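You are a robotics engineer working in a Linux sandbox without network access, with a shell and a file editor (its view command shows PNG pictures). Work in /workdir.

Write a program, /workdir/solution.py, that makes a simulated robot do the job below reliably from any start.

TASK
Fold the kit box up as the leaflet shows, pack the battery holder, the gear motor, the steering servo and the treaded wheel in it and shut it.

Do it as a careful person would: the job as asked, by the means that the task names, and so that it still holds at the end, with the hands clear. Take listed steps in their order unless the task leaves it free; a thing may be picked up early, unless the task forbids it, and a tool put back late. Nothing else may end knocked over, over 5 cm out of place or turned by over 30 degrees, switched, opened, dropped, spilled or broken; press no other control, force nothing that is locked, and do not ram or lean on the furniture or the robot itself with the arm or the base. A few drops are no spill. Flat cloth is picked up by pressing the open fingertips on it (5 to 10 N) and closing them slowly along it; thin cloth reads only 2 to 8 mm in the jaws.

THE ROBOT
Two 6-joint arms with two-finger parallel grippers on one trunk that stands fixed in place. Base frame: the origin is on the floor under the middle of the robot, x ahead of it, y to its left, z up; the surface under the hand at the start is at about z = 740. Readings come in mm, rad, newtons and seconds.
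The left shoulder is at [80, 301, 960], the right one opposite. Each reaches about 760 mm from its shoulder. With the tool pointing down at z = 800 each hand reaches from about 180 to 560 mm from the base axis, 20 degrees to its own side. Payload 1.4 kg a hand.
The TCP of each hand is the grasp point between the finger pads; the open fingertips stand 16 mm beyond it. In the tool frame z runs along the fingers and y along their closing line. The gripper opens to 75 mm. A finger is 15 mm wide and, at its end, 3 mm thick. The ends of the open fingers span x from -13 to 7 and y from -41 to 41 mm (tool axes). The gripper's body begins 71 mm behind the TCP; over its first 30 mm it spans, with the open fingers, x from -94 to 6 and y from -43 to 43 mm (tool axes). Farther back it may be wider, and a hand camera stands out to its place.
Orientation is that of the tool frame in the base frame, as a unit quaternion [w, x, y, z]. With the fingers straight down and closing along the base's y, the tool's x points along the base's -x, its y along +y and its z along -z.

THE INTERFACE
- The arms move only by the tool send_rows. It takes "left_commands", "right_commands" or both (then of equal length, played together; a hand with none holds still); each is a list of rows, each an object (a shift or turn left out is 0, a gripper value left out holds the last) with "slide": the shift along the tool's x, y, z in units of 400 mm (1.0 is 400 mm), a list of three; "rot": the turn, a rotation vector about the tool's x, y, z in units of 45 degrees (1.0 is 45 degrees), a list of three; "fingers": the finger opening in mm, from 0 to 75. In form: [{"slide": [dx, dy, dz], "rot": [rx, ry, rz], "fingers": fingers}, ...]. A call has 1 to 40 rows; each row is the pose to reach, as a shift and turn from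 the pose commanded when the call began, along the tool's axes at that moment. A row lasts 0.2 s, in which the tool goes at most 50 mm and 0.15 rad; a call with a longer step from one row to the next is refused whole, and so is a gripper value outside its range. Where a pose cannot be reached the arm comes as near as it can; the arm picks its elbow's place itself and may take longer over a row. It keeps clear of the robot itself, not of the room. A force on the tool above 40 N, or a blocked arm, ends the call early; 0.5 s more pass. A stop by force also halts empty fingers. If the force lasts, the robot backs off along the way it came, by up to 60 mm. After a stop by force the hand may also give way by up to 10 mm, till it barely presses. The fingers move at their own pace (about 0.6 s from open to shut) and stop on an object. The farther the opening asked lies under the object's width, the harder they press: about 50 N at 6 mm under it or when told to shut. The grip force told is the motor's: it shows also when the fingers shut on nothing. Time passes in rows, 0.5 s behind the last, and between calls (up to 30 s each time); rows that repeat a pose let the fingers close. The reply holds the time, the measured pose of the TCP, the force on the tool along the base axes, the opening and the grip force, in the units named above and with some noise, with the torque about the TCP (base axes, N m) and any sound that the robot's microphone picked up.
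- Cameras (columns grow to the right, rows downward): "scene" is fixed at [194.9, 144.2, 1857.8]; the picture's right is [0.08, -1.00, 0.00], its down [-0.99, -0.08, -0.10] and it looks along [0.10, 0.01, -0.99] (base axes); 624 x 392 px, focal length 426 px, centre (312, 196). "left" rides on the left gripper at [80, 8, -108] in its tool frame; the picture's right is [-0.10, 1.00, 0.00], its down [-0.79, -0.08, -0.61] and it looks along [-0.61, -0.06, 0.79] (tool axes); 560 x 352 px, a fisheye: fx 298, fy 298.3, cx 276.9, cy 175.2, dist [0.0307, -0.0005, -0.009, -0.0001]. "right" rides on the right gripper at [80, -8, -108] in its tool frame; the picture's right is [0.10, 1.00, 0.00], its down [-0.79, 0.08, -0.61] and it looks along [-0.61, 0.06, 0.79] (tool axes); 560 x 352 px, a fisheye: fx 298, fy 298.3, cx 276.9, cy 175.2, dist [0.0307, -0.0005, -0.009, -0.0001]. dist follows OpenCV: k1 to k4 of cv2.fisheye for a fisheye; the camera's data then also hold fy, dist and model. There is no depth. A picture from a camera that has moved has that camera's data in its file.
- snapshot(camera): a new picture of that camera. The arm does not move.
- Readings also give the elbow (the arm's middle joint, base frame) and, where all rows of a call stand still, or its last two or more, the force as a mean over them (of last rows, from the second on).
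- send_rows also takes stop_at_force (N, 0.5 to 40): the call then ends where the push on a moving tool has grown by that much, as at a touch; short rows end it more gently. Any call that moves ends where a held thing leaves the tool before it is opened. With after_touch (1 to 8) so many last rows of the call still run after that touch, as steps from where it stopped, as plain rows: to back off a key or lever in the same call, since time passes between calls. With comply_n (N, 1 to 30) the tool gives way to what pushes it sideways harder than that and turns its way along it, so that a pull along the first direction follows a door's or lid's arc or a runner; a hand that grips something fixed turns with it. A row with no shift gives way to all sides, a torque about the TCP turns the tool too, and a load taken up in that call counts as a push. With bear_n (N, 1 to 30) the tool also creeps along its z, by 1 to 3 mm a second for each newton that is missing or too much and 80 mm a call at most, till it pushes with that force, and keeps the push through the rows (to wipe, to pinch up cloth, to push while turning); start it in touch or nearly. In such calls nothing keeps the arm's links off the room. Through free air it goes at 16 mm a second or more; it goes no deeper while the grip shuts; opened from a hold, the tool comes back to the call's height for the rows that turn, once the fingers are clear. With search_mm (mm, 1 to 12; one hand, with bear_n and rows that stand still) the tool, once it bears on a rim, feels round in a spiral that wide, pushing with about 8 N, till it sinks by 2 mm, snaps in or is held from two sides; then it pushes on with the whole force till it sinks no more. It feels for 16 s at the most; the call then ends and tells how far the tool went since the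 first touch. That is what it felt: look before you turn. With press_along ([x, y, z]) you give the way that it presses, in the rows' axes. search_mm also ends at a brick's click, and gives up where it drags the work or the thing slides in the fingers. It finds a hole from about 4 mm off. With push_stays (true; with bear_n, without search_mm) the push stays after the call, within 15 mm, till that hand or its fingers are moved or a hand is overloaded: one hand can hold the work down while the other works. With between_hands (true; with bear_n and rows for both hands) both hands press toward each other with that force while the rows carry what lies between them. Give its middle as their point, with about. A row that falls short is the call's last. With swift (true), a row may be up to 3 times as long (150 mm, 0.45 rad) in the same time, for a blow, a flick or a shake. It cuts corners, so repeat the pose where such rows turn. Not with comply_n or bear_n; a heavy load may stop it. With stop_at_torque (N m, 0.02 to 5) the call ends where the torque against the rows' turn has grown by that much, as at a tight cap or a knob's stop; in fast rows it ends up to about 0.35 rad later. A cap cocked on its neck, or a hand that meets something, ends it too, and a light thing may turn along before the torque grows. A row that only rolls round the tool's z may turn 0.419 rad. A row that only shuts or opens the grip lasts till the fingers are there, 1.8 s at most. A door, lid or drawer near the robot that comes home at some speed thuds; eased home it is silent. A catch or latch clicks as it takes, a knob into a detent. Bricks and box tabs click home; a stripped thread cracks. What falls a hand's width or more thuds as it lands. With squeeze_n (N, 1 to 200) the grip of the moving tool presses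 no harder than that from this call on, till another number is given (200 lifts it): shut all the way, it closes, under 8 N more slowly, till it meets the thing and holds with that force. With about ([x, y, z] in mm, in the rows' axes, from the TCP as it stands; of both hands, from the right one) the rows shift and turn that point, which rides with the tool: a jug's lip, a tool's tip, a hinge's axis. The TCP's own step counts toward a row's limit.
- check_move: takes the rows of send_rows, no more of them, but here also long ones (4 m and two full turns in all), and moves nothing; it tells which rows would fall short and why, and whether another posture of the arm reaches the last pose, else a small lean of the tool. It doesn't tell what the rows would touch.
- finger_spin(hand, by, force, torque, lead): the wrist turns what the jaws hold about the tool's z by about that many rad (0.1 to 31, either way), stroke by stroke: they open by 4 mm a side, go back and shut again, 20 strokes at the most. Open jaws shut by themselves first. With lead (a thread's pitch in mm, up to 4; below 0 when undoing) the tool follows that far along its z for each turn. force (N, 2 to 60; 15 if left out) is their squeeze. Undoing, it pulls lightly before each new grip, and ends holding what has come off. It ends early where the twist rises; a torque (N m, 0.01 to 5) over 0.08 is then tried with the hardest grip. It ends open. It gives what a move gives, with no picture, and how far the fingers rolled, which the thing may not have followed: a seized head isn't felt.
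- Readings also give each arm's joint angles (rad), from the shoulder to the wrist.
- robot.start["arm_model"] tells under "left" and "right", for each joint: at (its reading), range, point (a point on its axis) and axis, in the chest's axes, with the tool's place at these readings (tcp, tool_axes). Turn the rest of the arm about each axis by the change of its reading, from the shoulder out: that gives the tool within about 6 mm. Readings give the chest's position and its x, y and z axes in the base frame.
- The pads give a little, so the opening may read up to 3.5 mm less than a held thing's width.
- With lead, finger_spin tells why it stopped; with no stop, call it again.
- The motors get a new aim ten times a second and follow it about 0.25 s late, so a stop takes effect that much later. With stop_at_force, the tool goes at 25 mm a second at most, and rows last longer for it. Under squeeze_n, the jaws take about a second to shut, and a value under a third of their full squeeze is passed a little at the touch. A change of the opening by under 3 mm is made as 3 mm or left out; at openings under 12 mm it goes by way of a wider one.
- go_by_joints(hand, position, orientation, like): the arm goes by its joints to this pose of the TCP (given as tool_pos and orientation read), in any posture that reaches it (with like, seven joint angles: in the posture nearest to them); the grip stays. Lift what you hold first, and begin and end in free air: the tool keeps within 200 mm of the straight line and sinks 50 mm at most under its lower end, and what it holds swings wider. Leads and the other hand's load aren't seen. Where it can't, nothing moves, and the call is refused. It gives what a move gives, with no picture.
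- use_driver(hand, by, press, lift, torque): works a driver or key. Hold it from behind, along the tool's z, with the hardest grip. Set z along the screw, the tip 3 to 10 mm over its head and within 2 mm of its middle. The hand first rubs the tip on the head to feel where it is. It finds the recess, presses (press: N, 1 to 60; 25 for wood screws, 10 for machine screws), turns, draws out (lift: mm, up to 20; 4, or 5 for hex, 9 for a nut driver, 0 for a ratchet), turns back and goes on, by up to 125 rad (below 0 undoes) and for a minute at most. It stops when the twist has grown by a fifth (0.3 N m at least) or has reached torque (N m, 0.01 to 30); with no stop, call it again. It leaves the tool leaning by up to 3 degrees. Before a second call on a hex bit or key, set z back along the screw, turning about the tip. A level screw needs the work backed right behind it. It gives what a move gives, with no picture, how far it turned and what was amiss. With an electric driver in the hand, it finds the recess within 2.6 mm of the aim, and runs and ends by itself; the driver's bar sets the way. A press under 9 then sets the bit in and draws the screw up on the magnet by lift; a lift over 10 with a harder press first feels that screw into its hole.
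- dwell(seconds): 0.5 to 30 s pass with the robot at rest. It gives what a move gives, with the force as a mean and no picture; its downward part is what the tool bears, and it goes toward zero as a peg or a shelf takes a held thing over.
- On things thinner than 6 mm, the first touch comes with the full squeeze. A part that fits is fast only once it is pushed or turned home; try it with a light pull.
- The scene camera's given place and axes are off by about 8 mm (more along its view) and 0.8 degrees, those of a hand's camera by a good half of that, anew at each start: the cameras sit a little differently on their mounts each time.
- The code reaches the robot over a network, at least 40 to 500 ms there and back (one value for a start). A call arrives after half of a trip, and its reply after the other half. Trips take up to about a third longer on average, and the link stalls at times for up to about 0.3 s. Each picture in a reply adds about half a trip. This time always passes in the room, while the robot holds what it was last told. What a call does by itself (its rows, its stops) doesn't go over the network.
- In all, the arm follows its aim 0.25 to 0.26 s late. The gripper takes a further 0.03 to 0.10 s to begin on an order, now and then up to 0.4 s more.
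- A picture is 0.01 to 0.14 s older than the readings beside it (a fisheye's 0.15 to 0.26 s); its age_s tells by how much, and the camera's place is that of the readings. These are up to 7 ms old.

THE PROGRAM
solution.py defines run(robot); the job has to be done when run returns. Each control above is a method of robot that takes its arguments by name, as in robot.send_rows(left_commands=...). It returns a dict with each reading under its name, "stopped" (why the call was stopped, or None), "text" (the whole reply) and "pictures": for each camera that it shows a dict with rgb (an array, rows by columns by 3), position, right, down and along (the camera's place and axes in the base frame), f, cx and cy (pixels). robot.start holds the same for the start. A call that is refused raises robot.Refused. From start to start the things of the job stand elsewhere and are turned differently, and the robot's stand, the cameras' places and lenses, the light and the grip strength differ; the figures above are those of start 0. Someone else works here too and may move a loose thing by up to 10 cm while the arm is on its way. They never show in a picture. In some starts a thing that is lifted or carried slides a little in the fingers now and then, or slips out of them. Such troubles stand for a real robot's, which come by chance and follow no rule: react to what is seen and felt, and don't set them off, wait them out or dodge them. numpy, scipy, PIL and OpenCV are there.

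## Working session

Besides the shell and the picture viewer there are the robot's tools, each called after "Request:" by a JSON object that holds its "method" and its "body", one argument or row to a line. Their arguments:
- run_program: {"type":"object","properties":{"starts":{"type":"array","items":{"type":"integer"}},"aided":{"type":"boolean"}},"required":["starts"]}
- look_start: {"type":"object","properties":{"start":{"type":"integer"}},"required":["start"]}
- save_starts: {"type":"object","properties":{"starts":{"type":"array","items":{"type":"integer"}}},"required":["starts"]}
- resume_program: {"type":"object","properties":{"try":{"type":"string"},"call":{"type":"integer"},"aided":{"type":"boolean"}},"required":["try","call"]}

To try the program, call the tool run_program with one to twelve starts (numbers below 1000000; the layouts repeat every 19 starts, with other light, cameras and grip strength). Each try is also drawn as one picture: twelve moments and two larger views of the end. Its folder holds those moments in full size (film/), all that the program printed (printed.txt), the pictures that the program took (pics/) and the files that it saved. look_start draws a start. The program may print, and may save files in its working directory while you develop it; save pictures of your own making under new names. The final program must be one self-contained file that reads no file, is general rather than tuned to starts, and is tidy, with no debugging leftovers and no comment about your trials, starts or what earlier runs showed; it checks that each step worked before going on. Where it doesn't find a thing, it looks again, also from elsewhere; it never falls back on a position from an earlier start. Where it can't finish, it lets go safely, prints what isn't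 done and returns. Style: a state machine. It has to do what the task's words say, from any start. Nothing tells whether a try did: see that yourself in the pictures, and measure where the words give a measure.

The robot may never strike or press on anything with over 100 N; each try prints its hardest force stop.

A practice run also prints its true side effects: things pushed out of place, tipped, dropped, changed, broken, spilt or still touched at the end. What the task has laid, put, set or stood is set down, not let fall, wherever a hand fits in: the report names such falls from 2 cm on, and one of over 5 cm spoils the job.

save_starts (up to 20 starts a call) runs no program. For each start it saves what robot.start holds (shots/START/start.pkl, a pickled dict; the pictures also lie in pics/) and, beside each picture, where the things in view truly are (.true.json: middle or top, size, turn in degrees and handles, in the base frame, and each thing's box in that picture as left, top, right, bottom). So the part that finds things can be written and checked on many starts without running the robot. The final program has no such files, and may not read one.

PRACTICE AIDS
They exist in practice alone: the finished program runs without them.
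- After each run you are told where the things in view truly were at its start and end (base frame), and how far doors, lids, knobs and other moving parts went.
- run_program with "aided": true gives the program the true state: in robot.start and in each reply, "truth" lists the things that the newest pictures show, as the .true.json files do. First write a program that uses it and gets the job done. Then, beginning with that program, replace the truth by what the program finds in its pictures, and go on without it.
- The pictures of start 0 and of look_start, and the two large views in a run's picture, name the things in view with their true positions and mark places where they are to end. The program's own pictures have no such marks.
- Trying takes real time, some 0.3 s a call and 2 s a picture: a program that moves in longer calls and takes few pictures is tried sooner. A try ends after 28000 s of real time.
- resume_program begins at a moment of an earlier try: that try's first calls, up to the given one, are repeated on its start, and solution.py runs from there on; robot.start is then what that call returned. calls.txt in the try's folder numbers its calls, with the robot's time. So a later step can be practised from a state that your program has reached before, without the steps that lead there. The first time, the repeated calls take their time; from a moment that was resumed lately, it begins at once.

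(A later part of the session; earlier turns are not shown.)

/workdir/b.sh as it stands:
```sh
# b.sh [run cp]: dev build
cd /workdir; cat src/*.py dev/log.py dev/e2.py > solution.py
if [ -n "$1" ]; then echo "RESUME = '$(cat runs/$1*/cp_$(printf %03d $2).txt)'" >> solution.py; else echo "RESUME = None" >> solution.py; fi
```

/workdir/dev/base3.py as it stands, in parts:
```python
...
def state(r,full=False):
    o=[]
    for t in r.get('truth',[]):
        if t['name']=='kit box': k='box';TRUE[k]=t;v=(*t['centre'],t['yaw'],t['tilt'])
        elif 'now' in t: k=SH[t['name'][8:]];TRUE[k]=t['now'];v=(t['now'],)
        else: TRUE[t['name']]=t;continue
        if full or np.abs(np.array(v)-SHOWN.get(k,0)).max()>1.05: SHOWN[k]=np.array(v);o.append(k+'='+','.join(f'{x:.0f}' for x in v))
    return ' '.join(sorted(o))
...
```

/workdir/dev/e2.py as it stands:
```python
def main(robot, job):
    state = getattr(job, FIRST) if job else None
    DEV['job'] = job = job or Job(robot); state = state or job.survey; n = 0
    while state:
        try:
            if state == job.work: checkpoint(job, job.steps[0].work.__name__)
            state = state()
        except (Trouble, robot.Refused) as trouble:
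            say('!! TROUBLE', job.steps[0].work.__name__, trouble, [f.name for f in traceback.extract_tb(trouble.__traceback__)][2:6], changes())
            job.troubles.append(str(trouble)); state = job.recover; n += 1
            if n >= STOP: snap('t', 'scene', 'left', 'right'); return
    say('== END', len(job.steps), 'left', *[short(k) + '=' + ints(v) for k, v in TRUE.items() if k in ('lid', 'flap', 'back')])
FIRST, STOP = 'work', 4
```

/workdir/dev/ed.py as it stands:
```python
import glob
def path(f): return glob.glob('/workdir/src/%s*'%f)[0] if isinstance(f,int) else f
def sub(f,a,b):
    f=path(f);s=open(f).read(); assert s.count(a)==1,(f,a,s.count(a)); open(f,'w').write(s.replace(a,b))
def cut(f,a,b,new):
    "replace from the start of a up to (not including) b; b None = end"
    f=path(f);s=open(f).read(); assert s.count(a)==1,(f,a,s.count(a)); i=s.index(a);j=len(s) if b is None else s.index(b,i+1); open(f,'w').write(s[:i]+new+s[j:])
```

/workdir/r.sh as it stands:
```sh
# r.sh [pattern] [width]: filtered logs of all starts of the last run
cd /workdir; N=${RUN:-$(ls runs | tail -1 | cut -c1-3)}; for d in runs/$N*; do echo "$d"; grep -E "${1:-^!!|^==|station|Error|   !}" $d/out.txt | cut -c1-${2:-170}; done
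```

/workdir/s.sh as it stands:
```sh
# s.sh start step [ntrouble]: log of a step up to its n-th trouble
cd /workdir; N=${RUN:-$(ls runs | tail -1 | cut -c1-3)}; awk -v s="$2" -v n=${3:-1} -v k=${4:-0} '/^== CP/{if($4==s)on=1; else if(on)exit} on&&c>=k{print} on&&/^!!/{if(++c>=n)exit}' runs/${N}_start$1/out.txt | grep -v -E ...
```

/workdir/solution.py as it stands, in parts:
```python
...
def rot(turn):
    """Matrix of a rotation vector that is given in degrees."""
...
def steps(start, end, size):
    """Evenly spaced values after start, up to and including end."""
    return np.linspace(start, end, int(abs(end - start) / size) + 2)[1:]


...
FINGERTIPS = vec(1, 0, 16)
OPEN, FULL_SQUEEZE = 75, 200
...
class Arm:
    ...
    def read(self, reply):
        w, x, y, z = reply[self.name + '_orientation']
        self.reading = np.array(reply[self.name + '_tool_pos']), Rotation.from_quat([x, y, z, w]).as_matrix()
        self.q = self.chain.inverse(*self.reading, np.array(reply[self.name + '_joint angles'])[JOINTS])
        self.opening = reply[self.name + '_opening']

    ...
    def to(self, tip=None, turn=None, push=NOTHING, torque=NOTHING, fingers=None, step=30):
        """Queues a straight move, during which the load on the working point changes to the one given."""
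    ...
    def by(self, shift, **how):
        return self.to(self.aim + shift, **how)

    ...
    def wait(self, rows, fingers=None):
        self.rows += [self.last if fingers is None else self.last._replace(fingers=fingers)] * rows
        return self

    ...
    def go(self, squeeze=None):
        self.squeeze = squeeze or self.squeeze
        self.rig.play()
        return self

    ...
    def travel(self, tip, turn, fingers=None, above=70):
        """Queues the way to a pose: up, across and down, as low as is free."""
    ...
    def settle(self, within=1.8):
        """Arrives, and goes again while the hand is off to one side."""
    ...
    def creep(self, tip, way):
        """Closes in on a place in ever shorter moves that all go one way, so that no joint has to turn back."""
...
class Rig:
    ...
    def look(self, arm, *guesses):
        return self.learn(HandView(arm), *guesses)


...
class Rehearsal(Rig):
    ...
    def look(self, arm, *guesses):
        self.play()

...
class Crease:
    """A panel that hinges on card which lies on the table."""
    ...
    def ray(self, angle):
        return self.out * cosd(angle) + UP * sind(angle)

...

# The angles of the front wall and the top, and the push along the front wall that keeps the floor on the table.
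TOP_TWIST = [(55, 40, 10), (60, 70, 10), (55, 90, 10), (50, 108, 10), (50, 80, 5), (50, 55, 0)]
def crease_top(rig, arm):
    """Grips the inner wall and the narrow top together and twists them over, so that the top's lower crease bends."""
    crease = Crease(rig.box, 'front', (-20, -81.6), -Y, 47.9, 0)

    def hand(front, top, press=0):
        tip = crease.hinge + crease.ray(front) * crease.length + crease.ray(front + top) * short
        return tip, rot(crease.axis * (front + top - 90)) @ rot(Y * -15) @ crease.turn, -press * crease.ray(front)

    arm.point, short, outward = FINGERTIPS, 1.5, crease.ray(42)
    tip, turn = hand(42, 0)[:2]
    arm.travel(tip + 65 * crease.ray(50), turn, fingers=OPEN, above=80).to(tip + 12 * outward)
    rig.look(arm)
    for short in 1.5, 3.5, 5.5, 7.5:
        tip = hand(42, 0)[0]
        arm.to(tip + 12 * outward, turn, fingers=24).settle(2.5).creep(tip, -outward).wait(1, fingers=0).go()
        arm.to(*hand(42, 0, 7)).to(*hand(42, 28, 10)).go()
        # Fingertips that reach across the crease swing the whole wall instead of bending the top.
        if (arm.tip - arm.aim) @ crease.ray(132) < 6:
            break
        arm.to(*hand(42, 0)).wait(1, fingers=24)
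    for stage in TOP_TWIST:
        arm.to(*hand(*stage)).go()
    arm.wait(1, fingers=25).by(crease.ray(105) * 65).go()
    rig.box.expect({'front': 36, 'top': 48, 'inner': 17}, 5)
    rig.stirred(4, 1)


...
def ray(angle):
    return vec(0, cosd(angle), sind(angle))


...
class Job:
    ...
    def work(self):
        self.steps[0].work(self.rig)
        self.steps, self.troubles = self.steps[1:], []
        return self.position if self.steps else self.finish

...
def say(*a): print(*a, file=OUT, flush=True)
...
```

Request:
{"method": "run_program", "body": {
  "starts": [21,22,24,29,36],
  "aided": true
}}

```text
start 21: the program ran to its end; ended at 920 s after 363 calls; force stops 0; side effects: kit box is still touched; picture: runs/091_start21/film.png
truly, at the start (base frame, mm): kit box middle [323.0, -131.0, 741.0], turned -7.0 degrees; battery holder middle [563.0, -464.0, 749.0], turned 145.0 degrees; kit box inside top [323.0, -130.0, 743.0], turned -7.0 degrees; gear motor middle [315.0, 368.0, 749.0], turned 47.0 degrees; steering servo middle [460.0, 205.0, 749.0], turned 104.0 degrees; treaded wheel middle [378.0, -428.0, 749.0], turned 46.0 degrees; kit box front wall middle [310.0, -236.0, 741.0], turned to -0.0 degrees (shut 90.0, open 0.0); kit box wall top middle [307.0, -263.0, 741.0], turned to -0.0 degrees (shut 90.0, open 0.0); kit box inner wall middle [303.0, -290.0, 741.0], turned to 0.0 degrees (shut 90.0, open 0.0); kit box left front ear middle [200.0, -225.0, 741.0], turned to -0.0 degrees (shut 90.0, open 0.0); kit box right front ear middle [420.0, -251.0, 741.0], turned to -0.0 degrees (shut 90.0, open 0.0); kit box left side middle [213.0, -118.0, 741.0], turned to 0.0 degrees (shut 90.0, open 0.0); kit box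 right side middle [433.0, -145.0, 741.0], turned to 0.0 degrees (shut 90.0, open 0.0); kit box lid flap middle [359.0, 169.0, 741.0], turned to 0.0 degrees (shut 90.0, open 0.0); kit box back wall middle [335.0, -26.0, 741.0], turned to -0.0 degrees (shut 90.0, open 0.0); kit box left back ear middle [226.0, -13.0, 741.0], turned to 0.0 degrees (shut 90.0, open 0.0)
truly, at the end (base frame, mm): kit box middle [385.0, -177.0, 741.0], turned 1.0 degrees; battery holder middle [563.0, -464.0, 749.0], turned 145.0 degrees; kit box inside top [385.0, -176.0, 743.0], turned 1.0 degrees; gear motor middle [315.0, 368.0, 749.0], turned 47.0 degrees; steering servo middle [513.0, 395.0, 749.0], turned -166.0 degrees; treaded wheel middle [273.0, -405.0, 749.0], turned 41.0 degrees; kit box inner wall middle [387.0, -267.0, 795.0], turned to 72.4 degrees (shut 90.0, open 0.0); kit box back wall middle [382.0, -72.0, 742.0], turned to 0.0 degrees (shut 90.0, open 0.0); kit box wall top middle [387.0, -289.0, 783.0], turned to 34.1 degrees (shut 90.0, open 0.0); kit box left front ear middle [329.0, -257.0, 767.0], turned to 89.3 degrees (shut 90.0, open 0.0); kit box front wall middle [387.0, -274.0, 761.0], turned to 52.2 degrees (shut 90.0, open 0.0); kit box right side middle [472.0, -175.0, 766.0], turned to 88.1 degrees (shut 90.0, open 0.0); kit box left side middle [298.0, -179.0, 766.0], turned to 88.0 degrees (shut 90.0, open 0.0); kit box right front ear middle [445.0, -255.0, 766.0], turned to 89.4 degrees (shut 90.0, open 0.0); kit box left back ear middle [287.0, -76.0, 765.0], turned to -18.6 degrees (shut 90.0, open 0.0); kit box right back ear middle [484.0, -74.0, 765.0], turned to -31.4 degrees (shut 90.0, open 0.0)
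truly, parts that move: kit box front wall turns from 90 (shut) to 0 (open) degrees: -0 at the start, -0.1 to 91.1 on the way, 52.2 at the end; kit box wall top turns from 90 (shut) to 0 (open) degrees: -0 at the start, -7.1 to 60.6 on the way, 34.1 at the end; kit box inner wall turns from 90 (shut) to 0 (open) degrees: 0 at the start, -0.1 to 124.9 on the way, 72.4 at the end; kit box left front ear turns from 90 (shut) to 0 (open) degrees: -0 at the start, -39 to 165.5 on the way, 89.3 at the end; kit box right front ear turns from 90 (shut) to 0 (open) degrees: -0 at the start, -63 to 164 on the way, 89.4 at the end; kit box left side turns from 90 (shut) to 0 (open) degrees: 0 at the start, 0 to 151.6 on the way, 88 at the end; kit box right side turns from 90 (shut) to 0 (open) degrees: 0 at the start, 0 to 156.2 on the way, 88.1 at the end; kit box lid flap turns from 90 (shut) to 0 (open) degrees: 0 at the start, 0 to 0.1 on the way, 0.1 at the end

start 22: the program ran to its end; ended at 1072 s after 400 calls; force stops 0; side effects: kit box inner is still touched; kit box lid is still touched; picture: runs/091_start22/film.png
truly, at the start (base frame, mm): kit box middle [357.0, -132.0, 741.0], turned -9.0 degrees; battery holder middle [438.0, -417.0, 749.0], turned 53.0 degrees; kit box inside top [357.0, -130.0, 743.0], turned -9.0 degrees; gear motor middle [441.0, 262.0, 749.0], turned -70.0 degrees; steering servo middle [284.0, 199.0, 749.0], turned -140.0 degrees; treaded wheel middle [612.0, -343.0, 749.0], turned 178.0 degrees; kit box inner wall middle [332.0, -290.0, 741.0], turned to 0.0 degrees (shut 90.0, open 0.0); kit box left back ear middle [265.0, -11.0, 741.0], turned to 0.0 degrees (shut 90.0, open 0.0); kit box wall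 top middle [336.0, -263.0, 741.0], turned to -0.0 degrees (shut 90.0, open 0.0); kit box left lid wing middle [291.0, 91.0, 741.0], turned to 0.0 degrees (shut 90.0, open 0.0); kit box front wall middle [340.0, -236.0, 741.0], turned to -0.0 degrees (shut 90.0, open 0.0); kit box back wall middle [374.0, -27.0, 741.0], turned to -0.0 degrees (shut 90.0, open 0.0); kit box lid middle [390.0, 72.0, 741.0], turned to 0.0 degrees (shut 90.0, open 0.0); kit box left front ear middle [231.0, -220.0, 741.0], turned to -0.0 degrees (shut 90.0, open 0.0); kit box right front ear middle [449.0, -255.0, 741.0], turned to -0.0 degrees (shut 90.0, open 0.0); kit box left side middle [248.0, -114.0, 741.0], turned to 0.0 degrees (shut 90.0, open 0.0)
truly, at the end (base frame, mm): kit box middle [391.0, -161.0, 742.0], turned 3.0 degrees; battery holder middle [438.0, -417.0, 749.0], turned 53.0 degrees; kit box inside top [391.0, -159.0, 743.0], turned 3.0 degrees; gear motor middle [511.0, 328.0, 749.0], turned 3.0 degrees; steering servo middle [334.0, 388.0, 749.0], turned -160.0 degrees; treaded wheel middle [612.0, -343.0, 749.0], turned 178.0 degrees; kit box inner wall middle [397.0, -283.0, 806.0], turned to 10.8 degrees (shut 90.0, open 0.0); kit box wall top middle [397.0, -275.0, 781.0], turned to 15.1 degrees (shut 90.0, open 0.0); kit box lid middle [380.0, 45.0, 741.0], turned to 0.0 degrees (shut 90.0, open 0.0); kit box lid flap middle [375.0, 141.0, 741.0], turned to 0.1 degrees (shut 90.0, open 0.0); kit box front wall middle [396.0, -258.0, 760.0], turned to 48.4 degrees (shut 90.0, open 0.0); kit box left front ear middle [335.0, -240.0, 768.0], turned to 92.5 degrees (shut 90.0, open 0.0); kit box right lid wing middle [480.0, 54.0, 742.0], turned to 0.1 degrees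 (shut 90.0, open 0.0); kit box left lid wing middle [279.0, 43.0, 742.0], turned to 0.1 degrees (shut 90.0, open 0.0); kit box right front ear middle [455.0, -233.0, 769.0], turned to 95.7 degrees (shut 90.0, open 0.0); kit box back wall middle [385.0, -55.0, 741.0], turned to -0.0 degrees (shut 90.0, open 0.0)
truly, parts that move: kit box inner wall turns from 90 (shut) to 0 (open) degrees: 0 at the start, -2.2 to 50.9 on the way, 10.8 at the end; kit box left back ear turns from 90 (shut) to 0 (open) degrees: 0 at the start, -48.3 to 0 on the way, -21.6 at the end; kit box wall top turns from 90 (shut) to 0 (open) degrees: -0 at the start, -2.6 to 39.2 on the way, 15.1 at the end; kit box left lid wing turns from 90 (shut) to 0 (open) degrees: 0 at the start, 0 to 0.1 on the way, 0.1 at the end; kit box front wall turns from 90 (shut) to 0 (open) degrees: -0 at the start, -0.1 to 91.5 on the way, 48.4 at the end; kit box back wall turns from 90 (shut) to 0 (open) degrees: -0 at the start, -2.3 to 0.7 on the way, -0 at the end; kit box lid turns from 90 (shut) to 0 (open) degrees: 0 at the start, 0 to 1.8 on the way, 0 at the end; kit box left front ear turns from 90 (shut) to 0 (open) degrees: -0 at the start, -48.3 to 166.3 on the way, 92.5 at the end

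start 24: the program ran to its end; ended at 977 s after 384 calls; force stops 0; side effects: kit box is still touched; kit box inner is still touched; picture: runs/091_start24/film.png
truly, at the start (base frame, mm): kit box middle [409.0, -2.0, 742.0], turned -179.0 degrees; battery holder middle [398.0, -366.0, 749.0], turned 170.0 degrees; kit box inside top [409.0, -4.0, 743.0], turned -179.0 degrees; gear motor middle [461.0, 406.0, 749.0], turned -178.0 degrees; steering servo middle [490.0, 295.0, 749.0], turned -8.0 degrees; treaded wheel middle [624.0, -322.0, 749.0], turned 85.0 degrees; kit box right front ear middle [297.0, 104.0, 742.0], turned to 0.0 degrees (shut 90.0, open 0.0); kit box right lid wing middle [311.0, -213.0, 741.0], turned to 0.0 degrees (shut 90.0, open 0.0); kit box lid middle [411.0, -208.0, 741.0], turned to 0.1 degrees (shut 90.0, open 0.0); kit box right back ear middle [299.0, -109.0, 742.0], turned to -0.0 degrees (shut 90.0, open 0.0); kit box wall top middle [407.0, 131.0, 742.0], turned to 0.0 degrees (shut 90.0, open 0.0); kit box back wall middle [410.0, -108.0, 742.0], turned to -0.1 degrees (shut 90.0, open 0.0); kit box front wall middle [407.0, 104.0, 742.0], turned to 0.0 degrees (shut 90.0, open 0.0); kit box inner wall middle [407.0, 158.0, 742.0], turned to 0.0 degrees (shut 90.0, open 0.0); kit box right side middle [298.0, -4.0, 742.0], turned to -0.0 degrees (shut 90.0, open 0.0); kit box lid flap middle [412.0, -304.0, 741.0], turned to -0.0 degrees (shut 90.0, open 0.0)
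truly, at the end (base frame, mm): kit box middle [390.0, 154.0, 741.0], turned 177.0 degrees; battery holder middle [375.0, -400.0, 749.0], turned 162.0 degrees; kit box inside top [390.0, 152.0, 743.0], turned 177.0 degrees; gear motor middle [461.0, 406.0, 749.0], turned -178.0 degrees; steering servo middle [314.0, 439.0, 749.0], turned 31.0 degrees; treaded wheel middle [624.0, -322.0, 749.0], turned 85.0 degrees; kit box inner wall middle [395.0, 242.0, 816.0], turned to 39.4 degrees (shut 90.0, open 0.0); kit box wall top middle [395.0, 250.0, 791.0], turned to 0.4 degrees (shut 90.0, open 0.0); kit box back wall middle [384.0, 48.0, 742.0], turned to 0.0 degrees (shut 90.0, open 0.0); kit box front wall middle [395.0, 242.0, 765.0], turned to 73.4 degrees (shut 90.0, open 0.0); kit box right front ear middle [337.0, 235.0, 765.0], turned to 89.6 degrees (shut 90.0, open 0.0); kit box right side middle [304.0, 159.0, 766.0], turned to 91.0 degrees (shut 90.0, open 0.0); kit box left side middle [476.0, 149.0, 766.0], turned to 91.7 degrees (shut 90.0, open 0.0); kit box left front ear middle [451.0, 226.0, 765.0], turned to 96.6 degrees (shut 90.0, open 0.0); kit box left back ear middle [484.0, 47.0, 766.0], turned to -30.7 degrees (shut 90.0, open 0.0); kit box right back ear middle [284.0, 59.0, 766.0], turned to -32.5 degrees (shut 90.0, open 0.0)
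truly, parts that move: kit box right front ear turns from 90 (shut) to 0 (open) degrees: 0 at the start, -54.8 to 167 on the way, 89.6 at the end; kit box right lid wing turns from 90 (shut) to 0 (open) degrees: 0 at the start, 0 to 0.1 on the way, 0.1 at the end; kit box lid turns from 90 (shut) to 0 (open) degrees: 0.1 at the start, -0 to 2.7 on the way, -0 at the end; kit box right back ear turns from 90 (shut) to 0 (open) degrees: -0 at the start, -55.1 to -0 on the way, -32.5 at the end; kit box wall top turns from 90 (shut) to 0 (open) degrees: 0 at the start, -10.3 to 16.6 on the way, 0.4 at the end; kit box back wall turns from 90 (shut) to 0 (open) degrees: -0.1 at the start, -3.5 to 0.7 on the way, 0 at the end; kit box front wall turns from 90 (shut) to 0 (open) degrees: 0 at the start, -0.1 to 91.4 on the way, 73.4 at the end; kit box inner wall turns from 90 (shut) to 0 (open) degrees: 0 at the start, -0.1 to 118.4 on the way, 39.4 at the end

start 29: the program ran to its end; ended at 878 s after 356 calls; force stops 0; side effects: kit box lid is still touched; picture: runs/091_start29/film.png
truly, at the start (base frame, mm): kit box middle [446.0, 37.0, 741.0], turned -24.0 degrees; battery holder middle [640.0, -201.0, 749.0], turned 88.0 degrees; kit box inside top [446.0, 39.0, 743.0], turned -24.0 degrees; gear motor middle [403.0, 413.0, 749.0], turned 2.0 degrees; steering servo middle [606.0, 405.0, 749.0], turned -2.0 degrees; treaded wheel middle [363.0, -279.0, 749.0], turned 70.0 degrees; kit box left back ear middle [387.0, 178.0, 741.0], turned to 0.0 degrees (shut 90.0, open 0.0); kit box inner wall middle [381.0, -109.0, 741.0], turned to 0.0 degrees (shut 90.0, open 0.0); kit box wall top middle [392.0, -85.0, 741.0], turned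 to -0.0 degrees (shut 90.0, open 0.0); kit box left front ear middle [301.0, -17.0, 741.0], turned to -0.0 degrees (shut 90.0, open 0.0); kit box front wall middle [403.0, -60.0, 741.0], turned to -0.0 degrees (shut 90.0, open 0.0); kit box left side middle [344.0, 82.0, 741.0], turned to 0.0 degrees (shut 90.0, open 0.0); kit box left lid wing middle [438.0, 269.0, 741.0], turned to 0.0 degrees (shut 90.0, open 0.0); kit box back wall middle [488.0, 134.0, 741.0], turned to -0.0 degrees (shut 90.0, open 0.0); kit box right front ear middle [503.0, -106.0, 741.0], turned to -0.0 degrees (shut 90.0, open 0.0); kit box lid middle [529.0, 226.0, 741.0], turned to 0.0 degrees (shut 90.0, open 0.0)
truly, at the end (base frame, mm): kit box middle [391.0, -164.0, 742.0], turned 4.0 degrees; battery holder middle [518.0, -404.0, 749.0], turned -13.0 degrees; kit box inside top [391.0, -162.0, 743.0], turned 4.0 degrees; gear motor middle [403.0, 413.0, 749.0], turned 2.0 degrees; steering servo middle [606.0, 405.0, 749.0], turned -2.0 degrees; treaded wheel middle [435.0, -484.0, 749.0], turned 48.0 degrees; kit box inner wall middle [400.0, -284.0, 808.0], turned to 18.7 degrees (shut 90.0, open 0.0); kit box wall top middle [399.0, -277.0, 782.0], turned to 6.3 degrees (shut 90.0, open 0.0); kit box lid middle [376.0, 42.0, 741.0], turned to 0.0 degrees (shut 90.0, open 0.0); kit box lid flap middle [368.0, 138.0, 742.0], turned to 0.3 degrees (shut 90.0, open 0.0); kit box front wall middle [398.0, -260.0, 760.0], turned to 51.3 degrees (shut 90.0, open 0.0); kit box left front ear middle [340.0, -246.0, 766.0], turned to 89.6 degrees (shut 90.0, open 0.0); kit box left lid wing middle [275.0, 37.0, 742.0], turned to 0.1 degrees (shut 90.0, open 0.0); kit box right front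 ear middle [457.0, -234.0, 769.0], turned to 96.9 degrees (shut 90.0, open 0.0); kit box right lid wing middle [476.0, 52.0, 742.0], turned to 0.1 degrees (shut 90.0, open 0.0); kit box back wall middle [383.0, -58.0, 741.0], turned to -0.0 degrees (shut 90.0, open 0.0)
truly, parts that move: kit box left back ear turns from 90 (shut) to 0 (open) degrees: 0 at the start, -46 to 0 on the way, -23.1 at the end; kit box inner wall turns from 90 (shut) to 0 (open) degrees: 0 at the start, -0.1 to 57.2 on the way, 18.7 at the end; kit box wall top turns from 90 (shut) to 0 (open) degrees: -0 at the start, -2.2 to 20.5 on the way, 6.3 at the end; kit box left front ear turns from 90 (shut) to 0 (open) degrees: -0 at the start, -45.6 to 165.9 on the way, 89.6 at the end; kit box front wall turns from 90 (shut) to 0 (open) degrees: -0 at the start, -0.1 to 91.5 on the way, 51.3 at the end; kit box left side turns from 90 (shut) to 0 (open) degrees: 0 at the start, 0 to 153.5 on the way, 90 at the end; kit box left lid wing turns from 90 (shut) to 0 (open) degrees: 0 at the start, 0 to 0.1 on the way, 0.1 at the end; kit box back wall turns from 90 (shut) to 0 (open) degrees: -0 at the start, -2.1 to 0.9 on the way, -0 at the end

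start 36: the program ran to its end; ended at 1181 s after 490 calls; force stops 0; side effects: none; picture: runs/091_start36/film.png
truly, at the start (base frame, mm): kit box middle [401.0, 50.0, 741.0], turned -3.0 degrees; battery holder middle [462.0, -311.0, 749.0], turned 110.0 degrees; kit box inside top [401.0, 52.0, 743.0], turned -3.0 degrees; gear motor middle [498.0, 188.0, 752.0], turned 62.0 degrees; steering servo middle [234.0, 377.0, 749.0], turned -71.0 degrees; treaded wheel middle [510.0, -88.0, 752.0], turned 166.0 degrees; kit box back wall middle [407.0, 155.0, 741.0], turned to -0.0 degrees (shut 90.0, open 0.0); kit box left back ear middle [296.0, 161.0, 741.0], turned to 0.0 degrees (shut 90.0, open 0.0); kit box inner wall middle [392.0, -110.0, 742.0], turned to -0.0 degrees (shut 90.0, open 0.0); kit box left front ear middle [284.0, -51.0, 742.0], turned to -0.0 degrees (shut 90.0, open 0.0); kit box wall top middle [393.0, -83.0, 742.0], turned to -0.0 degrees (shut 90.0, open 0.0); kit box lid middle [412.0, 256.0, 741.0], turned to 0.0 degrees (shut 90.0, open 0.0); kit box left lid wing middle [312.0, 265.0, 741.0], turned to 0.0 degrees (shut 90.0, open 0.0); kit box front wall middle [395.0, -56.0, 742.0], turned to -0.0 degrees (shut 90.0, open 0.0); kit box left side middle [290.0, 56.0, 741.0], turned to 0.0 degrees (shut 90.0, open 0.0); kit box right back ear middle [517.0, 149.0, 741.0], turned to 0.0 degrees (shut 90.0, open 0.0)
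truly, at the end (base frame, mm): kit box inside top [385.0, -115.0, 743.0], turned 3.0 degrees; steering servo middle [343.0, -80.0, 752.0], turned 3.0 degrees; kit box wall top middle [390.0, -195.0, 790.0], turned to 80.3 degrees (shut 90.0, open 0.0); kit box front wall middle [390.0, -198.0, 766.0], turned to 89.5 degrees (shut 90.0, open 0.0); kit box lid flap middle [389.0, -187.0, 763.0], turned to 84.8 degrees (shut 90.0, open 0.0); kit box left side middle [298.0, -122.0, 766.0], turned to 89.7 degrees (shut 90.0, open 0.0); kit box left lid wing middle [306.0, -117.0, 768.0], turned to 101.4 degrees (shut 90.0, open 0.0); kit box lid middle [384.0, -110.0, 786.0], turned to 94.9 degrees (shut 90.0, open 0.0); kit box right side middle [471.0, -112.0, 766.0], turned to 89.7 degrees (shut 90.0, open 0.0); kit box back wall middle [380.0, -34.0, 766.0], turned to 87.6 degrees (shut 90.0, open 0.0)
truly, parts that move: kit box back wall turns from 90 (shut) to 0 (open) degrees: -0 at the start, -5.6 to 90.6 on the way, 87.6 at the end; kit box left back ear turns from 90 (shut) to 0 (open) degrees: 0 at the start, -35.3 to 163.2 on the way, 89.7 at the end; kit box inner wall turns from 90 (shut) to 0 (open) degrees: -0 at the start, -0.2 to 118.3 on the way, 98.8 at the end; kit box left front ear turns from 90 (shut) to 0 (open) degrees: -0 at the start, -35.4 to 165.6 on the way, 89.6 at the end; kit box wall top turns from 90 (shut) to 0 (open) degrees: -0 at the start, -0.1 to 97.5 on the way, 80.3 at the end; kit box lid turns from 90 (shut) to 0 (open) degrees: 0 at the start, -0.7 to 94.9 on the way, 94.9 at the end; kit box left lid wing turns from 90 (shut) to 0 (open) degrees: 0 at the start, 0 to 172 on the way, 101.4 at the end; kit box front wall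 turns from 90 (shut) to 0 (open) degrees: -0 at the start, -0.1 to 90.9 on the way, 89.5 at the end
The box is folded, packed and shut.
```

```bash
cd /workdir; sh r.sh "^!!|== END|Error|refused|CP.*(fold_front |shut)" 110 | awk '!s[$0]++'; for s in 21 22 24 29 36; do echo S$s; G="crease_top|creep" W=125 sh s.sh $s fold_front | sed 's/ [rl] crease_top//' | awk '/^L/||/o[0-9]\/[56]/' | head -7; done
```

```text
runs/091_start21
== CP 167 fold_front sag 0,1,0,1,-1,1 0,0,-2,2,1,0
!! TROUBLE fold_front the right arm would meet something ['fold_front', 'held_at', 'roll_front', 'to'] 
== CP 255 fold_front sag 0,3,-2,0,1,0 8,4,-2,-1,7,6
!! TROUBLE fold_front the tabs do not click home ['fold_front', 'held_at', 'seat_tabs', 'check'] 
== CP 300 fold_front sag 1,0,0,0,1,-0 9,2,-1,-1,8,8
== CP 344 fold_front sag -1,1,-1,0,0,-1 9,2,-2,-1,9,9
runs/091_start22
== CP 160 fold_front sag -1,1,-1,0,0,0 -1,0,-1,1,1,0
== CP 264 fold_front sag 0,1,-2,2,2,1 -1,-1,2,-2,1,-2
!! TROUBLE fold_front the box does not look as it should ['fold_front', 'held_at', 'crease_top', 'look'] 
== CP 299 fold_front sag 1,0,-2,2,1,2 -1,-1,1,1,0,-1
== CP 392 fold_front sag -1,0,-1,0,-2,-1 -1,2,-1,1,0,-0
runs/091_start24
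== CP 169 fold_front sag 0,1,-2,2,0,-0 -1,1,0,0,0,1
== CP 266 fold_front sag 1,1,-1,0,1,1 -1,0,1,-2,-1,-0
== CP 315 fold_front sag 0,0,0,-1,-1,-2 0,0,-1,0,0,0
!! TROUBLE fold_front a move was cut short ['fold_front', 'held_at', 'roll_front', 'follow'] 
== CP 357 fold_front sag 1,2,-2,1,0,-0 0,0,-1,-1,-1,1
runs/091_start29
!! TROUBLE fold_sides the treaded wheel is not where it was ['bring_to_station', 'lay_aside', 'move_part', 'pi
== CP 208 fold_front sag -1,1,-1,1,1,-0 0,1,0,0,0,0
== CP 304 fold_front sag 0,3,-3,0,0,1 1,1,-1,1,0,1
== CP 348 fold_front sag 2,0,1,0,1,1 -1,-2,1,0,0,-2
runs/091_start36
== CP 195 fold_front sag 1,1,-3,1,0,1 0,1,-3,1,1,-2
== CP 463 shut sag -1,0,0,-1,1,0 -1,1,-1,0,-1,-0
== END 0 left back=88 lid=95 flap=85
S21
L180 258/0.83/-148 d1,3,2 r0,0,-1 boxerr-1,1,2 inner 20~2(26) front 40~2(35)
*185 -20,-118,35 e0,-1,-2 r0,0,-0 F-1,2,0 o2/54 inner=11 top=-2
*186 -20,-118,35 e0,9,7 r3,0,-0 F-1,9,-9 o2/54 front=49 top=8
*190 -20,-121,37 e-1,-1,-3 r0,0,0 F0,1,-0 o2/54 inner=13 top=-4
*191 -20,-118,37 e0,4,4 r2,0,-0 F-1,9,-7 o2/54 front=44 inner=21 top=4
*195 -20,-122,38 e-1,-1,-3 r0,0,-0 F0,0,-1 o2/54 front=34 inner=12 top=-4
*196 -20,-119,39 e0,3,2 r1,0,-0 F-3,9,-7 o2/54 front=42 inner=26 top=1
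S22
L173 226/0.89/-123 d-1,2,3 r0,0,-0 boxerr-5,-5,1 inner 21~2(23) front 38~2(35)
*178 -20,-118,34 e1,-2,-0 r0,0,-0 F0,0,-1 o2/55 front=37 inner=6 top=-0
*179 -20,-118,35 e1,9,8 r3,0,-0 F-2,9,-10 o2/55 front=54 top=8
*185 -20,-118,35 e1,-1,1 r0,0,-0 F-1,0,-1 o2/55 front=37 inner=6
*186 -20,-118,37 e1,11,7 r3,0,-0 F-4,6,-9 o2/55 front=56 top=6
*191 -20,-121,37 e0,-1,0 r0,0,-0 F0,1,-1 o2/55 inner=8 top=-1
*192 -20,-119,39 e0,9,6 r4,0,-0 F0,7,-8 o2/55 front=54 top=6
S24
L183 183/0.70/-62 d1,-1,2 r0,0,-0 boxerr-2,-2,-1 inner 23~2(24) front 37~2(34)
*188 -20,-118,34 e0,-1,-1 r0,0,-0 F1,0,-1 o2/59 front=39 inner=4 top=-0
*189 -20,-118,35 e0,13,8 r4,0,-0 F-3,8,-11 o2/59 front=60 top=4
*193 -20,-120,36 e0,-1,-1 r0,0,-0 F0,0,-0 o2/59 front=37 inner=5 top=0
*194 -20,-118,37 e0,12,7 r4,0,-0 F-1,7,-10 o2/59 front=58 top=5
*200 -20,-121,37 e0,0,-0 r0,0,-0 F0,1,-0 o2/59 front=37 inner=5 top=-0
*201 -20,-119,39 e0,12,6 r4,0,-0 F-3,8,-10 o2/59 front=58 top=5
S29
L222 257/1.00/-201 d1,-1,2 r0,0,-0 boxerr-3,5,0 inner 26~2(27) front 37~2(35)
*228 -20,-119,35 e-1,2,-1 r0,0,-0 F1,1,-0 o2/61 front=39 inner=3
*229 -20,-118,35 e0,15,8 r4,0,-0 F-2,8,-12 o2/60 front=62
*235 -20,-121,37 e1,2,0 r0,0,0 F1,0,-1 o2/60 box=388,-175,743,5,1 front=40 inner=5 top=-2
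*236 -20,-118,37 e1,13,7 r3,0,-0 F-2,8,-8 o2/60 front=59 top=4
*242 -20,-123,39 e0,3,-1 r0,0,0 F-1,1,-1 o2/60 front=39 inner=6 top=-2
*243 -20,-119,39 e1,11,6 r3,0,-0 F-2,9,-12 o2/60 box=388,-175,741,5,0 front=57 top=6
S36
L208 203/0.67/-83 d0,2,2 r0,0,0 boxerr-2,10,1 inner 16~2(17) front 40~2(35)
*214 -20,-118,34 e0,-1,-0 r0,0,-0 F1,1,-0 o2/55 inner=5 top=2
*215 -20,-118,35 e0,10,6 r3,0,0 F-2,7,-9 o2/55 front=53 top=10
*219 -20,-120,36 e0,-1,-1 r0,0,0 F1,0,-0 o2/55 inner=6 top=0
*220 -20,-118,37 e1,8,6 r2,0,-0 F-2,8,-7 o2/54 front=52 top=9
*225 -20,-121,37 e1,-1,-1 r0,0,-0 F0,0,-0 o2/55 front=36 inner=6 top=-0
*226 -20,-119,39 e1,7,5 r2,0,-0 F-2,8,-8 o2/55 front=50 inner=10 top=8
```

```bash
cd /workdir && export OMP_NUM_THREADS=1 OPENBLAS_NUM_THREADS=1; cat > /tmp/e.py <<'EOF'
exec(open('/workdir/dev/ed.py').read())
cut(50,"# The angles of the front wall and the top,","    arm.wait(1, fingers=25).by(crease.ray(105)",'''# The angles of the front wall and the top; a push along the front wall keeps the floor on the table meanwhile.
TOP_TWIST = [(55, 0), (62, 12), (62, 25), (62, 40), (60, 55), (58, 70), (55, 84), (52, 97), (50, 110)]


def crease_top(rig, arm):
    """Grips the inner wall and the narrow top together and twists them over, so that the top's lower crease bends."""
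    crease = Crease(rig.box, 'front', (-20, -81.6), -Y, 47.9, 0)

    def hand(front, top, press=0., brace=0.):
        tip = crease.hinge + crease.ray(front) * crease.length - crease.ray(front + top) * 1.5
        push = -press * crease.ray(front) - brace * crease.ray(front + 90)
        return tip, rot(crease.axis * (front + top - 90)) @ rot(Y * -15) @ crease.turn, push, crease.axis * brace * crease.length

    arm.point, brace, outward = FINGERTIPS, 0, crease.ray(42)
    tip, turn = hand(42, 0)[:2]
    arm.travel(tip + 65 * crease.ray(50), turn, fingers=OPEN, above=80).to(tip + 12 * outward)
    rig.look(arm)
    arm.to(tip + 12 * outward, turn, fingers=24).settle(2.5).creep(tip, -outward).wait(1, fingers=0).go(40)
    for front, top in TOP_TWIST:
        # Where the fingertips reach across the crease, the twist swings the whole wall unless the hand braces it.
        for _ in range(3):
            arm.to(*hand(front, top, 10, brace)).go()
            swung = (arm.tip - arm.aim) @ crease.ray(front + 90)
            brace = np.clip(brace + .35 * swung, 0, 15)
            if swung < 6:
                break
    arm.to(*hand(50, 80, 5)).to(*hand(50, 55)).go()
''')
sub(50,"by(crease.ray(105) * 65).go()","by(crease.ray(105) * 65).go(FULL_SQUEEZE)")
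sub('/workdir/dev/e2.py',"            state = state()\n","            if state == job.work and job.steps[0].work.__name__ == UNTIL: return say('== UNTIL')\n            state = state()\n")
s=open('/workdir/b.sh').read()+'echo "UNTIL = \'$UNTIL\'; STOP = ${STOP:-STOP}; FIRST = \'${FIRST:-work}\'" >> solution.py\n';open('/workdir/b.sh','w').write(s)
EOF
python3 /tmp/e.py; UNTIL=fold_back_ears STOP=1 sh b.sh 091_start24 169; tail -1 solution.py; python3 -c "import solution"
```

```text
UNTIL = 'fold_back_ears'; STOP = 1; FIRST = 'work'
```

Request:
{"method": "resume_program", "body": {
  "try": "091_start24",
  "call": 169,
  "aided": true
}}

```text
start 24: the program ran to its end; ended at 595 s after 55 calls; force stops 0; side effects: kit box is still touched; picture: runs/092_start24/film.png
truly, at the start (base frame, mm): kit box middle [409.0, -2.0, 742.0], turned -179.0 degrees; battery holder middle [398.0, -366.0, 749.0], turned 170.0 degrees; kit box inside top [409.0, -4.0, 743.0], turned -179.0 degrees; gear motor middle [461.0, 406.0, 749.0], turned -178.0 degrees; steering servo middle [490.0, 295.0, 749.0], turned -8.0 degrees; treaded wheel middle [624.0, -322.0, 749.0], turned 85.0 degrees; kit box right front ear middle [297.0, 104.0, 742.0], turned to 0.0 degrees (shut 90.0, open 0.0); kit box right lid wing middle [311.0, -213.0, 741.0], turned to 0.0 degrees (shut 90.0, open 0.0); kit box lid middle [411.0, -208.0, 741.0], turned to 0.1 degrees (shut 90.0, open 0.0); kit box right back ear middle [299.0, -109.0, 742.0], turned to -0.0 degrees (shut 90.0, open 0.0); kit box wall top middle [407.0, 131.0, 742.0], turned to 0.0 degrees (shut 90.0, open 0.0); kit box back wall middle [410.0, -108.0, 742.0], turned to -0.1 degrees (shut 90.0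, open 0.0); kit box front wall middle [407.0, 104.0, 742.0], turned to 0.0 degrees (shut 90.0, open 0.0); kit box inner wall middle [407.0, 158.0, 742.0], turned to 0.0 degrees (shut 90.0, open 0.0); kit box right side middle [298.0, -4.0, 742.0], turned to -0.0 degrees (shut 90.0, open 0.0); kit box lid flap middle [412.0, -304.0, 741.0], turned to -0.0 degrees (shut 90.0, open 0.0)
truly, at the end (base frame, mm): kit box middle [388.0, 174.0, 741.0], turned 178.0 degrees; battery holder middle [375.0, -400.0, 749.0], turned 162.0 degrees; kit box inside top [388.0, 172.0, 743.0], turned 178.0 degrees; gear motor middle [461.0, 406.0, 749.0], turned -178.0 degrees; steering servo middle [314.0, 439.0, 749.0], turned 31.0 degrees; treaded wheel middle [624.0, -322.0, 749.0], turned 85.0 degrees; kit box inner wall middle [392.0, 259.0, 789.0], turned to 65.5 degrees (shut 90.0, open 0.0); kit box back wall middle [384.0, 68.0, 742.0], turned to 0.0 degrees (shut 90.0, open 0.0); kit box wall top middle [393.0, 283.0, 783.0], turned to 54.6 degrees (shut 90.0, open 0.0); kit box right front ear middle [334.0, 254.0, 765.0], turned to 89.5 degrees (shut 90.0, open 0.0); kit box front wall middle [392.0, 270.0, 761.0], turned to 52.1 degrees (shut 90.0, open 0.0); kit box right side middle [302.0, 177.0, 766.0], turned to 90.4 degrees (shut 90.0, open 0.0); kit box left side middle [474.0, 170.0, 766.0], turned to 90.4 degrees (shut 90.0, open 0.0); kit box left front ear middle [448.0, 250.0, 765.0], turned to 89.4 degrees (shut 90.0, open 0.0); kit box right back ear middle [283.0, 77.0, 766.0], turned to -32.6 degrees (shut 90.0, open 0.0); kit box left back ear middle [484.0, 68.0, 766.0], turned to -30.8 degrees (shut 90.0, open 0.0)
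truly, parts that move: kit box right front ear turns from 90 (shut) to 0 (open) degrees: 0 at the start, -54.8 to 167 on the way, 89.5 at the end; kit box right lid wing turns from 90 (shut) to 0 (open) degrees: 0 at the start, 0 to 0.1 on the way, 0.1 at the end; kit box lid turns from 90 (shut) to 0 (open) degrees: 0.1 at the start, -0 to 2.7 on the way, 0 at the end; kit box right back ear turns from 90 (shut) to 0 (open) degrees: -0 at the start, -55.1 to -0 on the way, -32.6 at the end; kit box wall top turns from 90 (shut) to 0 (open) degrees: 0 at the start, 0 to 98.2 on the way, 54.6 at the end; kit box back wall turns from 90 (shut) to 0 (open) degrees: -0.1 at the start, -3.5 to 0.1 on the way, 0 at the end; kit box front wall turns from 90 (shut) to 0 (open) degrees: 0 at the start, -0.1 to 90.8 on the way, 52.1 at the end; kit box inner wall turns from 90 (shut) to 0 (open) degrees: 0 at the start, -0.1 to 112.6 on the way, 65.5 at the end
```

```bash
cd /workdir && W=125 sh s.sh 24 fold_front | sed 's/ [rl] crease_top//' | awk '/^L/{on=1} on' | head -50
```

```text
L183 168/0.68/-32 d0,-1,2 r0,0,0 boxerr-1,-2,-0 inner 23~2(24) front 37~2(34)
#184 -20,-125,41 e-3,2,-2 r0,1,-0 F1,0,-0 o24 
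#185 -20,-125,41 e2,-1,1 r0,0,0 F-1,2,2 o24 
#186 l creep -20,-119,35 e0,-1,1 r0,0,0 F0,1,0 o24 
#187 l creep -20,-116,33 e1,0,1 r0,0,0 F1,0,-1 o24 
#188 l creep -20,-116,32 e1,-1,1 r0,0,0 F0,0,-0 o24 
#189 l creep -20,-115,32 e0,-1,0 r0,0,0 F1,-1,-0 o24 
*190 -20,-115,32 e0,0,-1 r0,0,0 F1,1,0 o2/59 front=39 inner=5 top=0
*191 -20,-108,40 e-1,1,-2 r0,0,0 F-1,7,-4 o2/36 front=53
*192 -20,-104,42 e0,7,0 r2,0,0 F-1,5,-8 o2/37 front=69
*193 -20,-104,42 e0,5,-0 r1,0,0 F-2,1,-7 o3/36 top=3
*194 -20,-104,42 e0,11,1 r3,0,0 F-1,1,-11 o3/37 front=77 top=6
*195 -20,-104,42 e0,7,1 r2,0,-0 F-1,-1,-12 o3/38 front=75 top=10
*196 -20,-104,42 e0,4,1 r1,0,-0 F-3,-3,-11 o3/40 front=72 top=13
*197 -20,-104,42 e-1,1,-0 r1,0,-1 F0,-3,-15 o5/38 front=68 top=34
*198 -20,-106,42 e-1,-6,-3 r-1,0,-1 F0,-1,-10 o6/39 front=53 inner=3 top=65
*199 -20,-108,41 e0,-3,-4 r0,0,-1 F0,1,-10 o6/35 front=49 top=83
*200 -20,-110,40 e0,-6,-7 r0,0,-1 F-3,6,-8 o3/35 front=38 inner=12 top=92
*201 -20,-112,38 e0,-1,-3 r1,0,-1 F-1,6,-10 o2/34 fe-=97 front=42 top=97
*202 -20,-114,38 e0,5,3 r2,0,-1 F0,1,-15 o2/34 fe+=97 fe-=104 front=51 s-=89
*203 -20,-113,37 e2,-4,2 r-1,0,-0 F-2,0,-0 o2/34 fe-=99 front=43 inner=8 top=56
*204 -20,-96,100 e0,0,0 r0,0,0 F-1,1,2 o25 front=40 inner=12 top=55
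#208 l roll_front -25,-104,43 e-1,0,1 r0,0,-0 F0,0,-1 o75 
L209 l roll_front 149/0.93/-131 d1,-4,1 r0,0,-0 boxerr-2,-6,-1 inner 17~5(12) front 35~3(40) top 47~5(55)
*210 l follow -25,-59,61 e-2,2,0 r1,1,-0 F-1,6,2 o75 front=91
#211 l follow -25,-67,51 e-2,-1,1 r-1,1,-0 F1,2,-1 o48 
*212 l follow -25,-66,42 e0,-1,0 r0,0,0 F-1,4,-1 o40/3 inner=31 s+=86 top=67
*213 l follow -25,-68,32 e0,0,3 r0,0,-0 F3,4,-6 o34/3 fe+=95 fe-=96 inner=37 s+=89 top=82
*214 l follow -25,-72,18 e1,-2,8 r0,0,-0 F2,4,-10 o26/4 fe+=92 fe-=92 inner=50 top=97
*215 l roll_front -25,-74,19 e1,-8,8 r-2,0,-0 F-1,1,-5 o8/43 fe+=90 fe-=90 inner=112 top=67
#216 l seat_tabs -25,-74,19 e1,-8,8 r-2,0,-0 F-2,2,-3 o8/43 
#217 l seat_tabs -25,-74,19 e0,-8,7 r-2,0,-0 F-3,2,-16 o8/43 
#218 l seat_tabs -25,-74,19 e1,-8,6 r-2,0,0 F-2,2,-19 o8/43 
#219 l seat_tabs -25,-74,19 e0,-8,5 r-2,0,-0 F0,1,-22 o8/43 
#220 l seat_tabs -25,-74,19 e0,-8,5 r-2,0,0 F-2,1,-26 o8/43 
*221 l seat_tabs -25,-74,79 e2,-1,1 r0,0,0 F-1,0,1 o30 front=52 inner=66 top=55
!! TROUBLE fold_front the tabs do not click home ['fold_front', 'held_at', 'seat_tabs', 'check'] 
```

```bash
cd /workdir && for f in runs/0[5-9]*/out.txt; do grep -E "roll_front -25,-7.,19|seat_tabs|click" $f | awk -v f=$f '{ if ($0~/click/) s=s" "($0~/heard/?"CLICK":"fail"); else s=s" "$8} END{if(s)print substr(f,6,11) s}' | cut -c1-210; done | tail -22
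```

```text
056_start3/ o8/52
059_start3/ CLICK
060_start3/ o9/14 o9/15 o9/16 CLICK o9/16 o30
084_start27 o8/54 o9/14 o9/15 CLICK o9/15 o30
088_start24 o8/46 o9/15 o9/15 CLICK o9/17 o30
088_start36 o8/55 o9/13 o9/16 CLICK o9/16 o30
088_start9/ o8/53 o9/16 o9/16 o9/15 CLICK o9/15 o30
089_start21 o2/54 o2/13 o3/14 o3/14 o3/14 o3/14 o30 fail
089_start22 o2/54 o3/14 o3/15 o3/16 o4/12 o4/12 o30 fail o2/54 o3/14 o3/14 o3/14 o3/14 o3/15 o30 fail o3/14 o3/14 o3/14 o3/14 o3/14 o30 fail o6/14 o6/14 o6/14 o6/15 o6/15 o30 fail
089_start23 o8/45 o9/15 o9/16 CLICK o9/16 o30
089_start24 o8/59 o9/15 o9/15 o9/15 o9/15 o9/16 o30 fail o9/50 o9/15 o9/15 o9/15 o9/16 o10/13 o30 fail o8/59 o9/15 o9/15 o9/16 o9/16 o9/16 o30 fail
089_start29 o8/60 o9/15 o9/16 o9/16 CLICK o9/13 o30
091_start21 o10/54 o10/16 o9/13 o9/12 o9/12 o9/13 o30 fail o8/54 o9/14 o9/14 o9/14 o9/13 o9/15 o29 fail o8/38 o8/38 o8/39 o8/38 o8/39 o8/38 o30 fail
091_start22 o2/55 o3/14 o3/14 o3/14 o3/14 o3/15 o30 fail o5/54 o6/14 o6/15 o6/15 o6/15 o6/15 o30/1 fail
091_start24 o6/14 o6/14 o6/15 o6/15 o6/16 o30 fail o6/9 o6/10 o6/9 o6/10 o6/10 o30 fail o6/14 o6/14 o6/14 o6/15 o6/14 o30/1 fail
091_start29 o5/60 o6/14 o6/15 o6/16 o6/16 o6/16 o30 fail o5/60 o6/15 o6/14 o6/15 o6/14 o6/15 o30 fail
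091_start36 o8/55 o9/14 o9/15 o9/15 o9/15 CLICK o9/11 o30
092_start24 o8/43 o8/43 o8/43 o8/43 o8/43 o8/43 o30 fail
```

```bash
cd /workdir; tail -2 runs/092_start24/calls.txt; cat > solution.py <<'EOF'
def run(robot):
    def go(t,sq,*f):
        r=robot.send_rows(left_commands=[dict(fingers=x) for x in f],**({'squeeze_n':sq} if sq else {}));print(t,sq,f,r['left_opening'],r['left_finger_force'],r['time'],r['stopped'])
    print(robot.start['left_opening'],robot.start['left_finger_force'])
    go('a',13,0,0);go('b',12,0,0,0,0,0,0);go('c',12,0.5,0.5);go('d',12,0,0);go('e',12,4,4);go('f',12,0,0);go('g',12,12,0,0);go('h',40,0,0);go('i',13,0,0)
EOF
```

```text
223 593.9 s snapshot
224 594.5 s snapshot
```

Request:
{"method": "resume_program", "body": {
  "try": "092_start24",
  "call": 215
}}

```text
start 24: the program ran to its end; ended at 595 s after 9 calls; force stops 0; side effects: kit box is still touched; kit box front is still touched; kit box inner is still touched; picture: runs/093_start24/film.png
truly, at the start (base frame, mm): kit box middle [409.0, -2.0, 742.0], turned -179.0 degrees; battery holder middle [398.0, -366.0, 749.0], turned 170.0 degrees; kit box inside top [409.0, -4.0, 743.0], turned -179.0 degrees; gear motor middle [461.0, 406.0, 749.0], turned -178.0 degrees; steering servo middle [490.0, 295.0, 749.0], turned -8.0 degrees; treaded wheel middle [624.0, -322.0, 749.0], turned 85.0 degrees; kit box right front ear middle [297.0, 104.0, 742.0], turned to 0.0 degrees (shut 90.0, open 0.0); kit box right lid wing middle [311.0, -213.0, 741.0], turned to 0.0 degrees (shut 90.0, open 0.0); kit box lid middle [411.0, -208.0, 741.0], turned to 0.1 degrees (shut 90.0, open 0.0); kit box right back ear middle [299.0, -109.0, 742.0], turned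 to -0.0 degrees (shut 90.0, open 0.0); kit box wall top middle [407.0, 131.0, 742.0], turned to 0.0 degrees (shut 90.0, open 0.0); kit box back wall middle [410.0, -108.0, 742.0], turned to -0.1 degrees (shut 90.0, open 0.0); kit box front wall middle [407.0, 104.0, 742.0], turned to 0.0 degrees (shut 90.0, open 0.0); kit box inner wall middle [407.0, 158.0, 742.0], turned to 0.0 degrees (shut 90.0, open 0.0); kit box right side middle [298.0, -4.0, 742.0], turned to -0.0 degrees (shut 90.0, open 0.0); kit box lid flap middle [412.0, -304.0, 741.0], turned to -0.0 degrees (shut 90.0, open 0.0)
truly, at the end (base frame, mm): kit box middle [388.0, 174.0, 741.0], turned 178.0 degrees; battery holder middle [375.0, -400.0, 749.0], turned 162.0 degrees; kit box inside top [388.0, 172.0, 743.0], turned 178.0 degrees; gear motor middle [461.0, 406.0, 749.0], turned -178.0 degrees; steering servo middle [314.0, 439.0, 749.0], turned 31.0 degrees; treaded wheel middle [624.0, -322.0, 749.0], turned 85.0 degrees; kit box wall top middle [391.0, 251.0, 791.0], turned to 68.5 degrees (shut 90.0, open 0.0); kit box inner wall middle [391.0, 249.0, 768.0], turned to 111.5 degrees (shut 90.0, open 0.0); kit box front wall middle [391.0, 255.0, 766.0], turned to 90.4 degrees (shut 90.0, open 0.0); kit box right front ear middle [334.0, 254.0, 765.0], turned to 89.9 degrees (shut 90.0, open 0.0); kit box back wall middle [384.0, 68.0, 741.0], turned to 0.0 degrees (shut 90.0, open 0.0); kit box left front ear middle [448.0, 249.0, 765.0], turned to 89.9 degrees (shut 90.0, open 0.0); kit box right side middle [302.0, 177.0, 766.0], turned to 90.3 degrees (shut 90.0, open 0.0); kit box left side middle [474.0, 170.0, 766.0], turned to 90.3 degrees (shut 90.0, open 0.0); kit box right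 back ear middle [283.0, 77.0, 766.0], turned to -32.6 degrees (shut 90.0, open 0.0); kit box left back ear middle [484.0, 68.0, 766.0], turned to -30.8 degrees (shut 90.0, open 0.0)
truly, parts that move: kit box right front ear turns from 90 (shut) to 0 (open) degrees: 0 at the start, 0 to 103.7 on the way, 89.9 at the end; kit box right lid wing turns from 90 (shut) to 0 (open) degrees: 0 at the start, 0 to 0.1 on the way, 0.1 at the end; kit box lid turns from 90 (shut) to 0 (open) degrees: 0.1 at the start, -0 to 1 on the way, 0 at the end; kit box right back ear turns from 90 (shut) to 0 (open) degrees: -0 at the start, -32.6 to -0 on the way, -32.6 at the end; kit box wall top turns from 90 (shut) to 0 (open) degrees: 0 at the start, 0 to 98.2 on the way, 68.5 at the end; kit box back wall turns from 90 (shut) to 0 (open) degrees: -0.1 at the start, -1.3 to 0 on the way, 0 at the end; kit box front wall turns from 90 (shut) to 0 (open) degrees: 0 at the start, 0 to 90.8 on the way, 90.4 at the end; kit box inner wall turns from 90 (shut) to 0 (open) degrees: 0 at the start, 0 to 112.7 on the way, 111.5 at the end
8.4 42.8
a 13 (0, 0) 8.4 43.3 583.4 None
b 12 (0, 0, 0, 0, 0, 0) 8.4 42.7 585.5 None
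c 12 (0.5, 0.5) 8.4 42.7 586.8 None
d 12 (0, 0) 8.4 43.1 588.1 None
e 12 (4, 4) 8.4 43.2 589.4 None
f 12 (0, 0) 8.4 42.8 590.7 None
g 12 (12, 0, 0) 11.5 10.5 592.3 None
h 40 (0, 0) 8.4 39.0 593.6 None
i 13 (0, 0) 8.4 38.6 594.9 None
```

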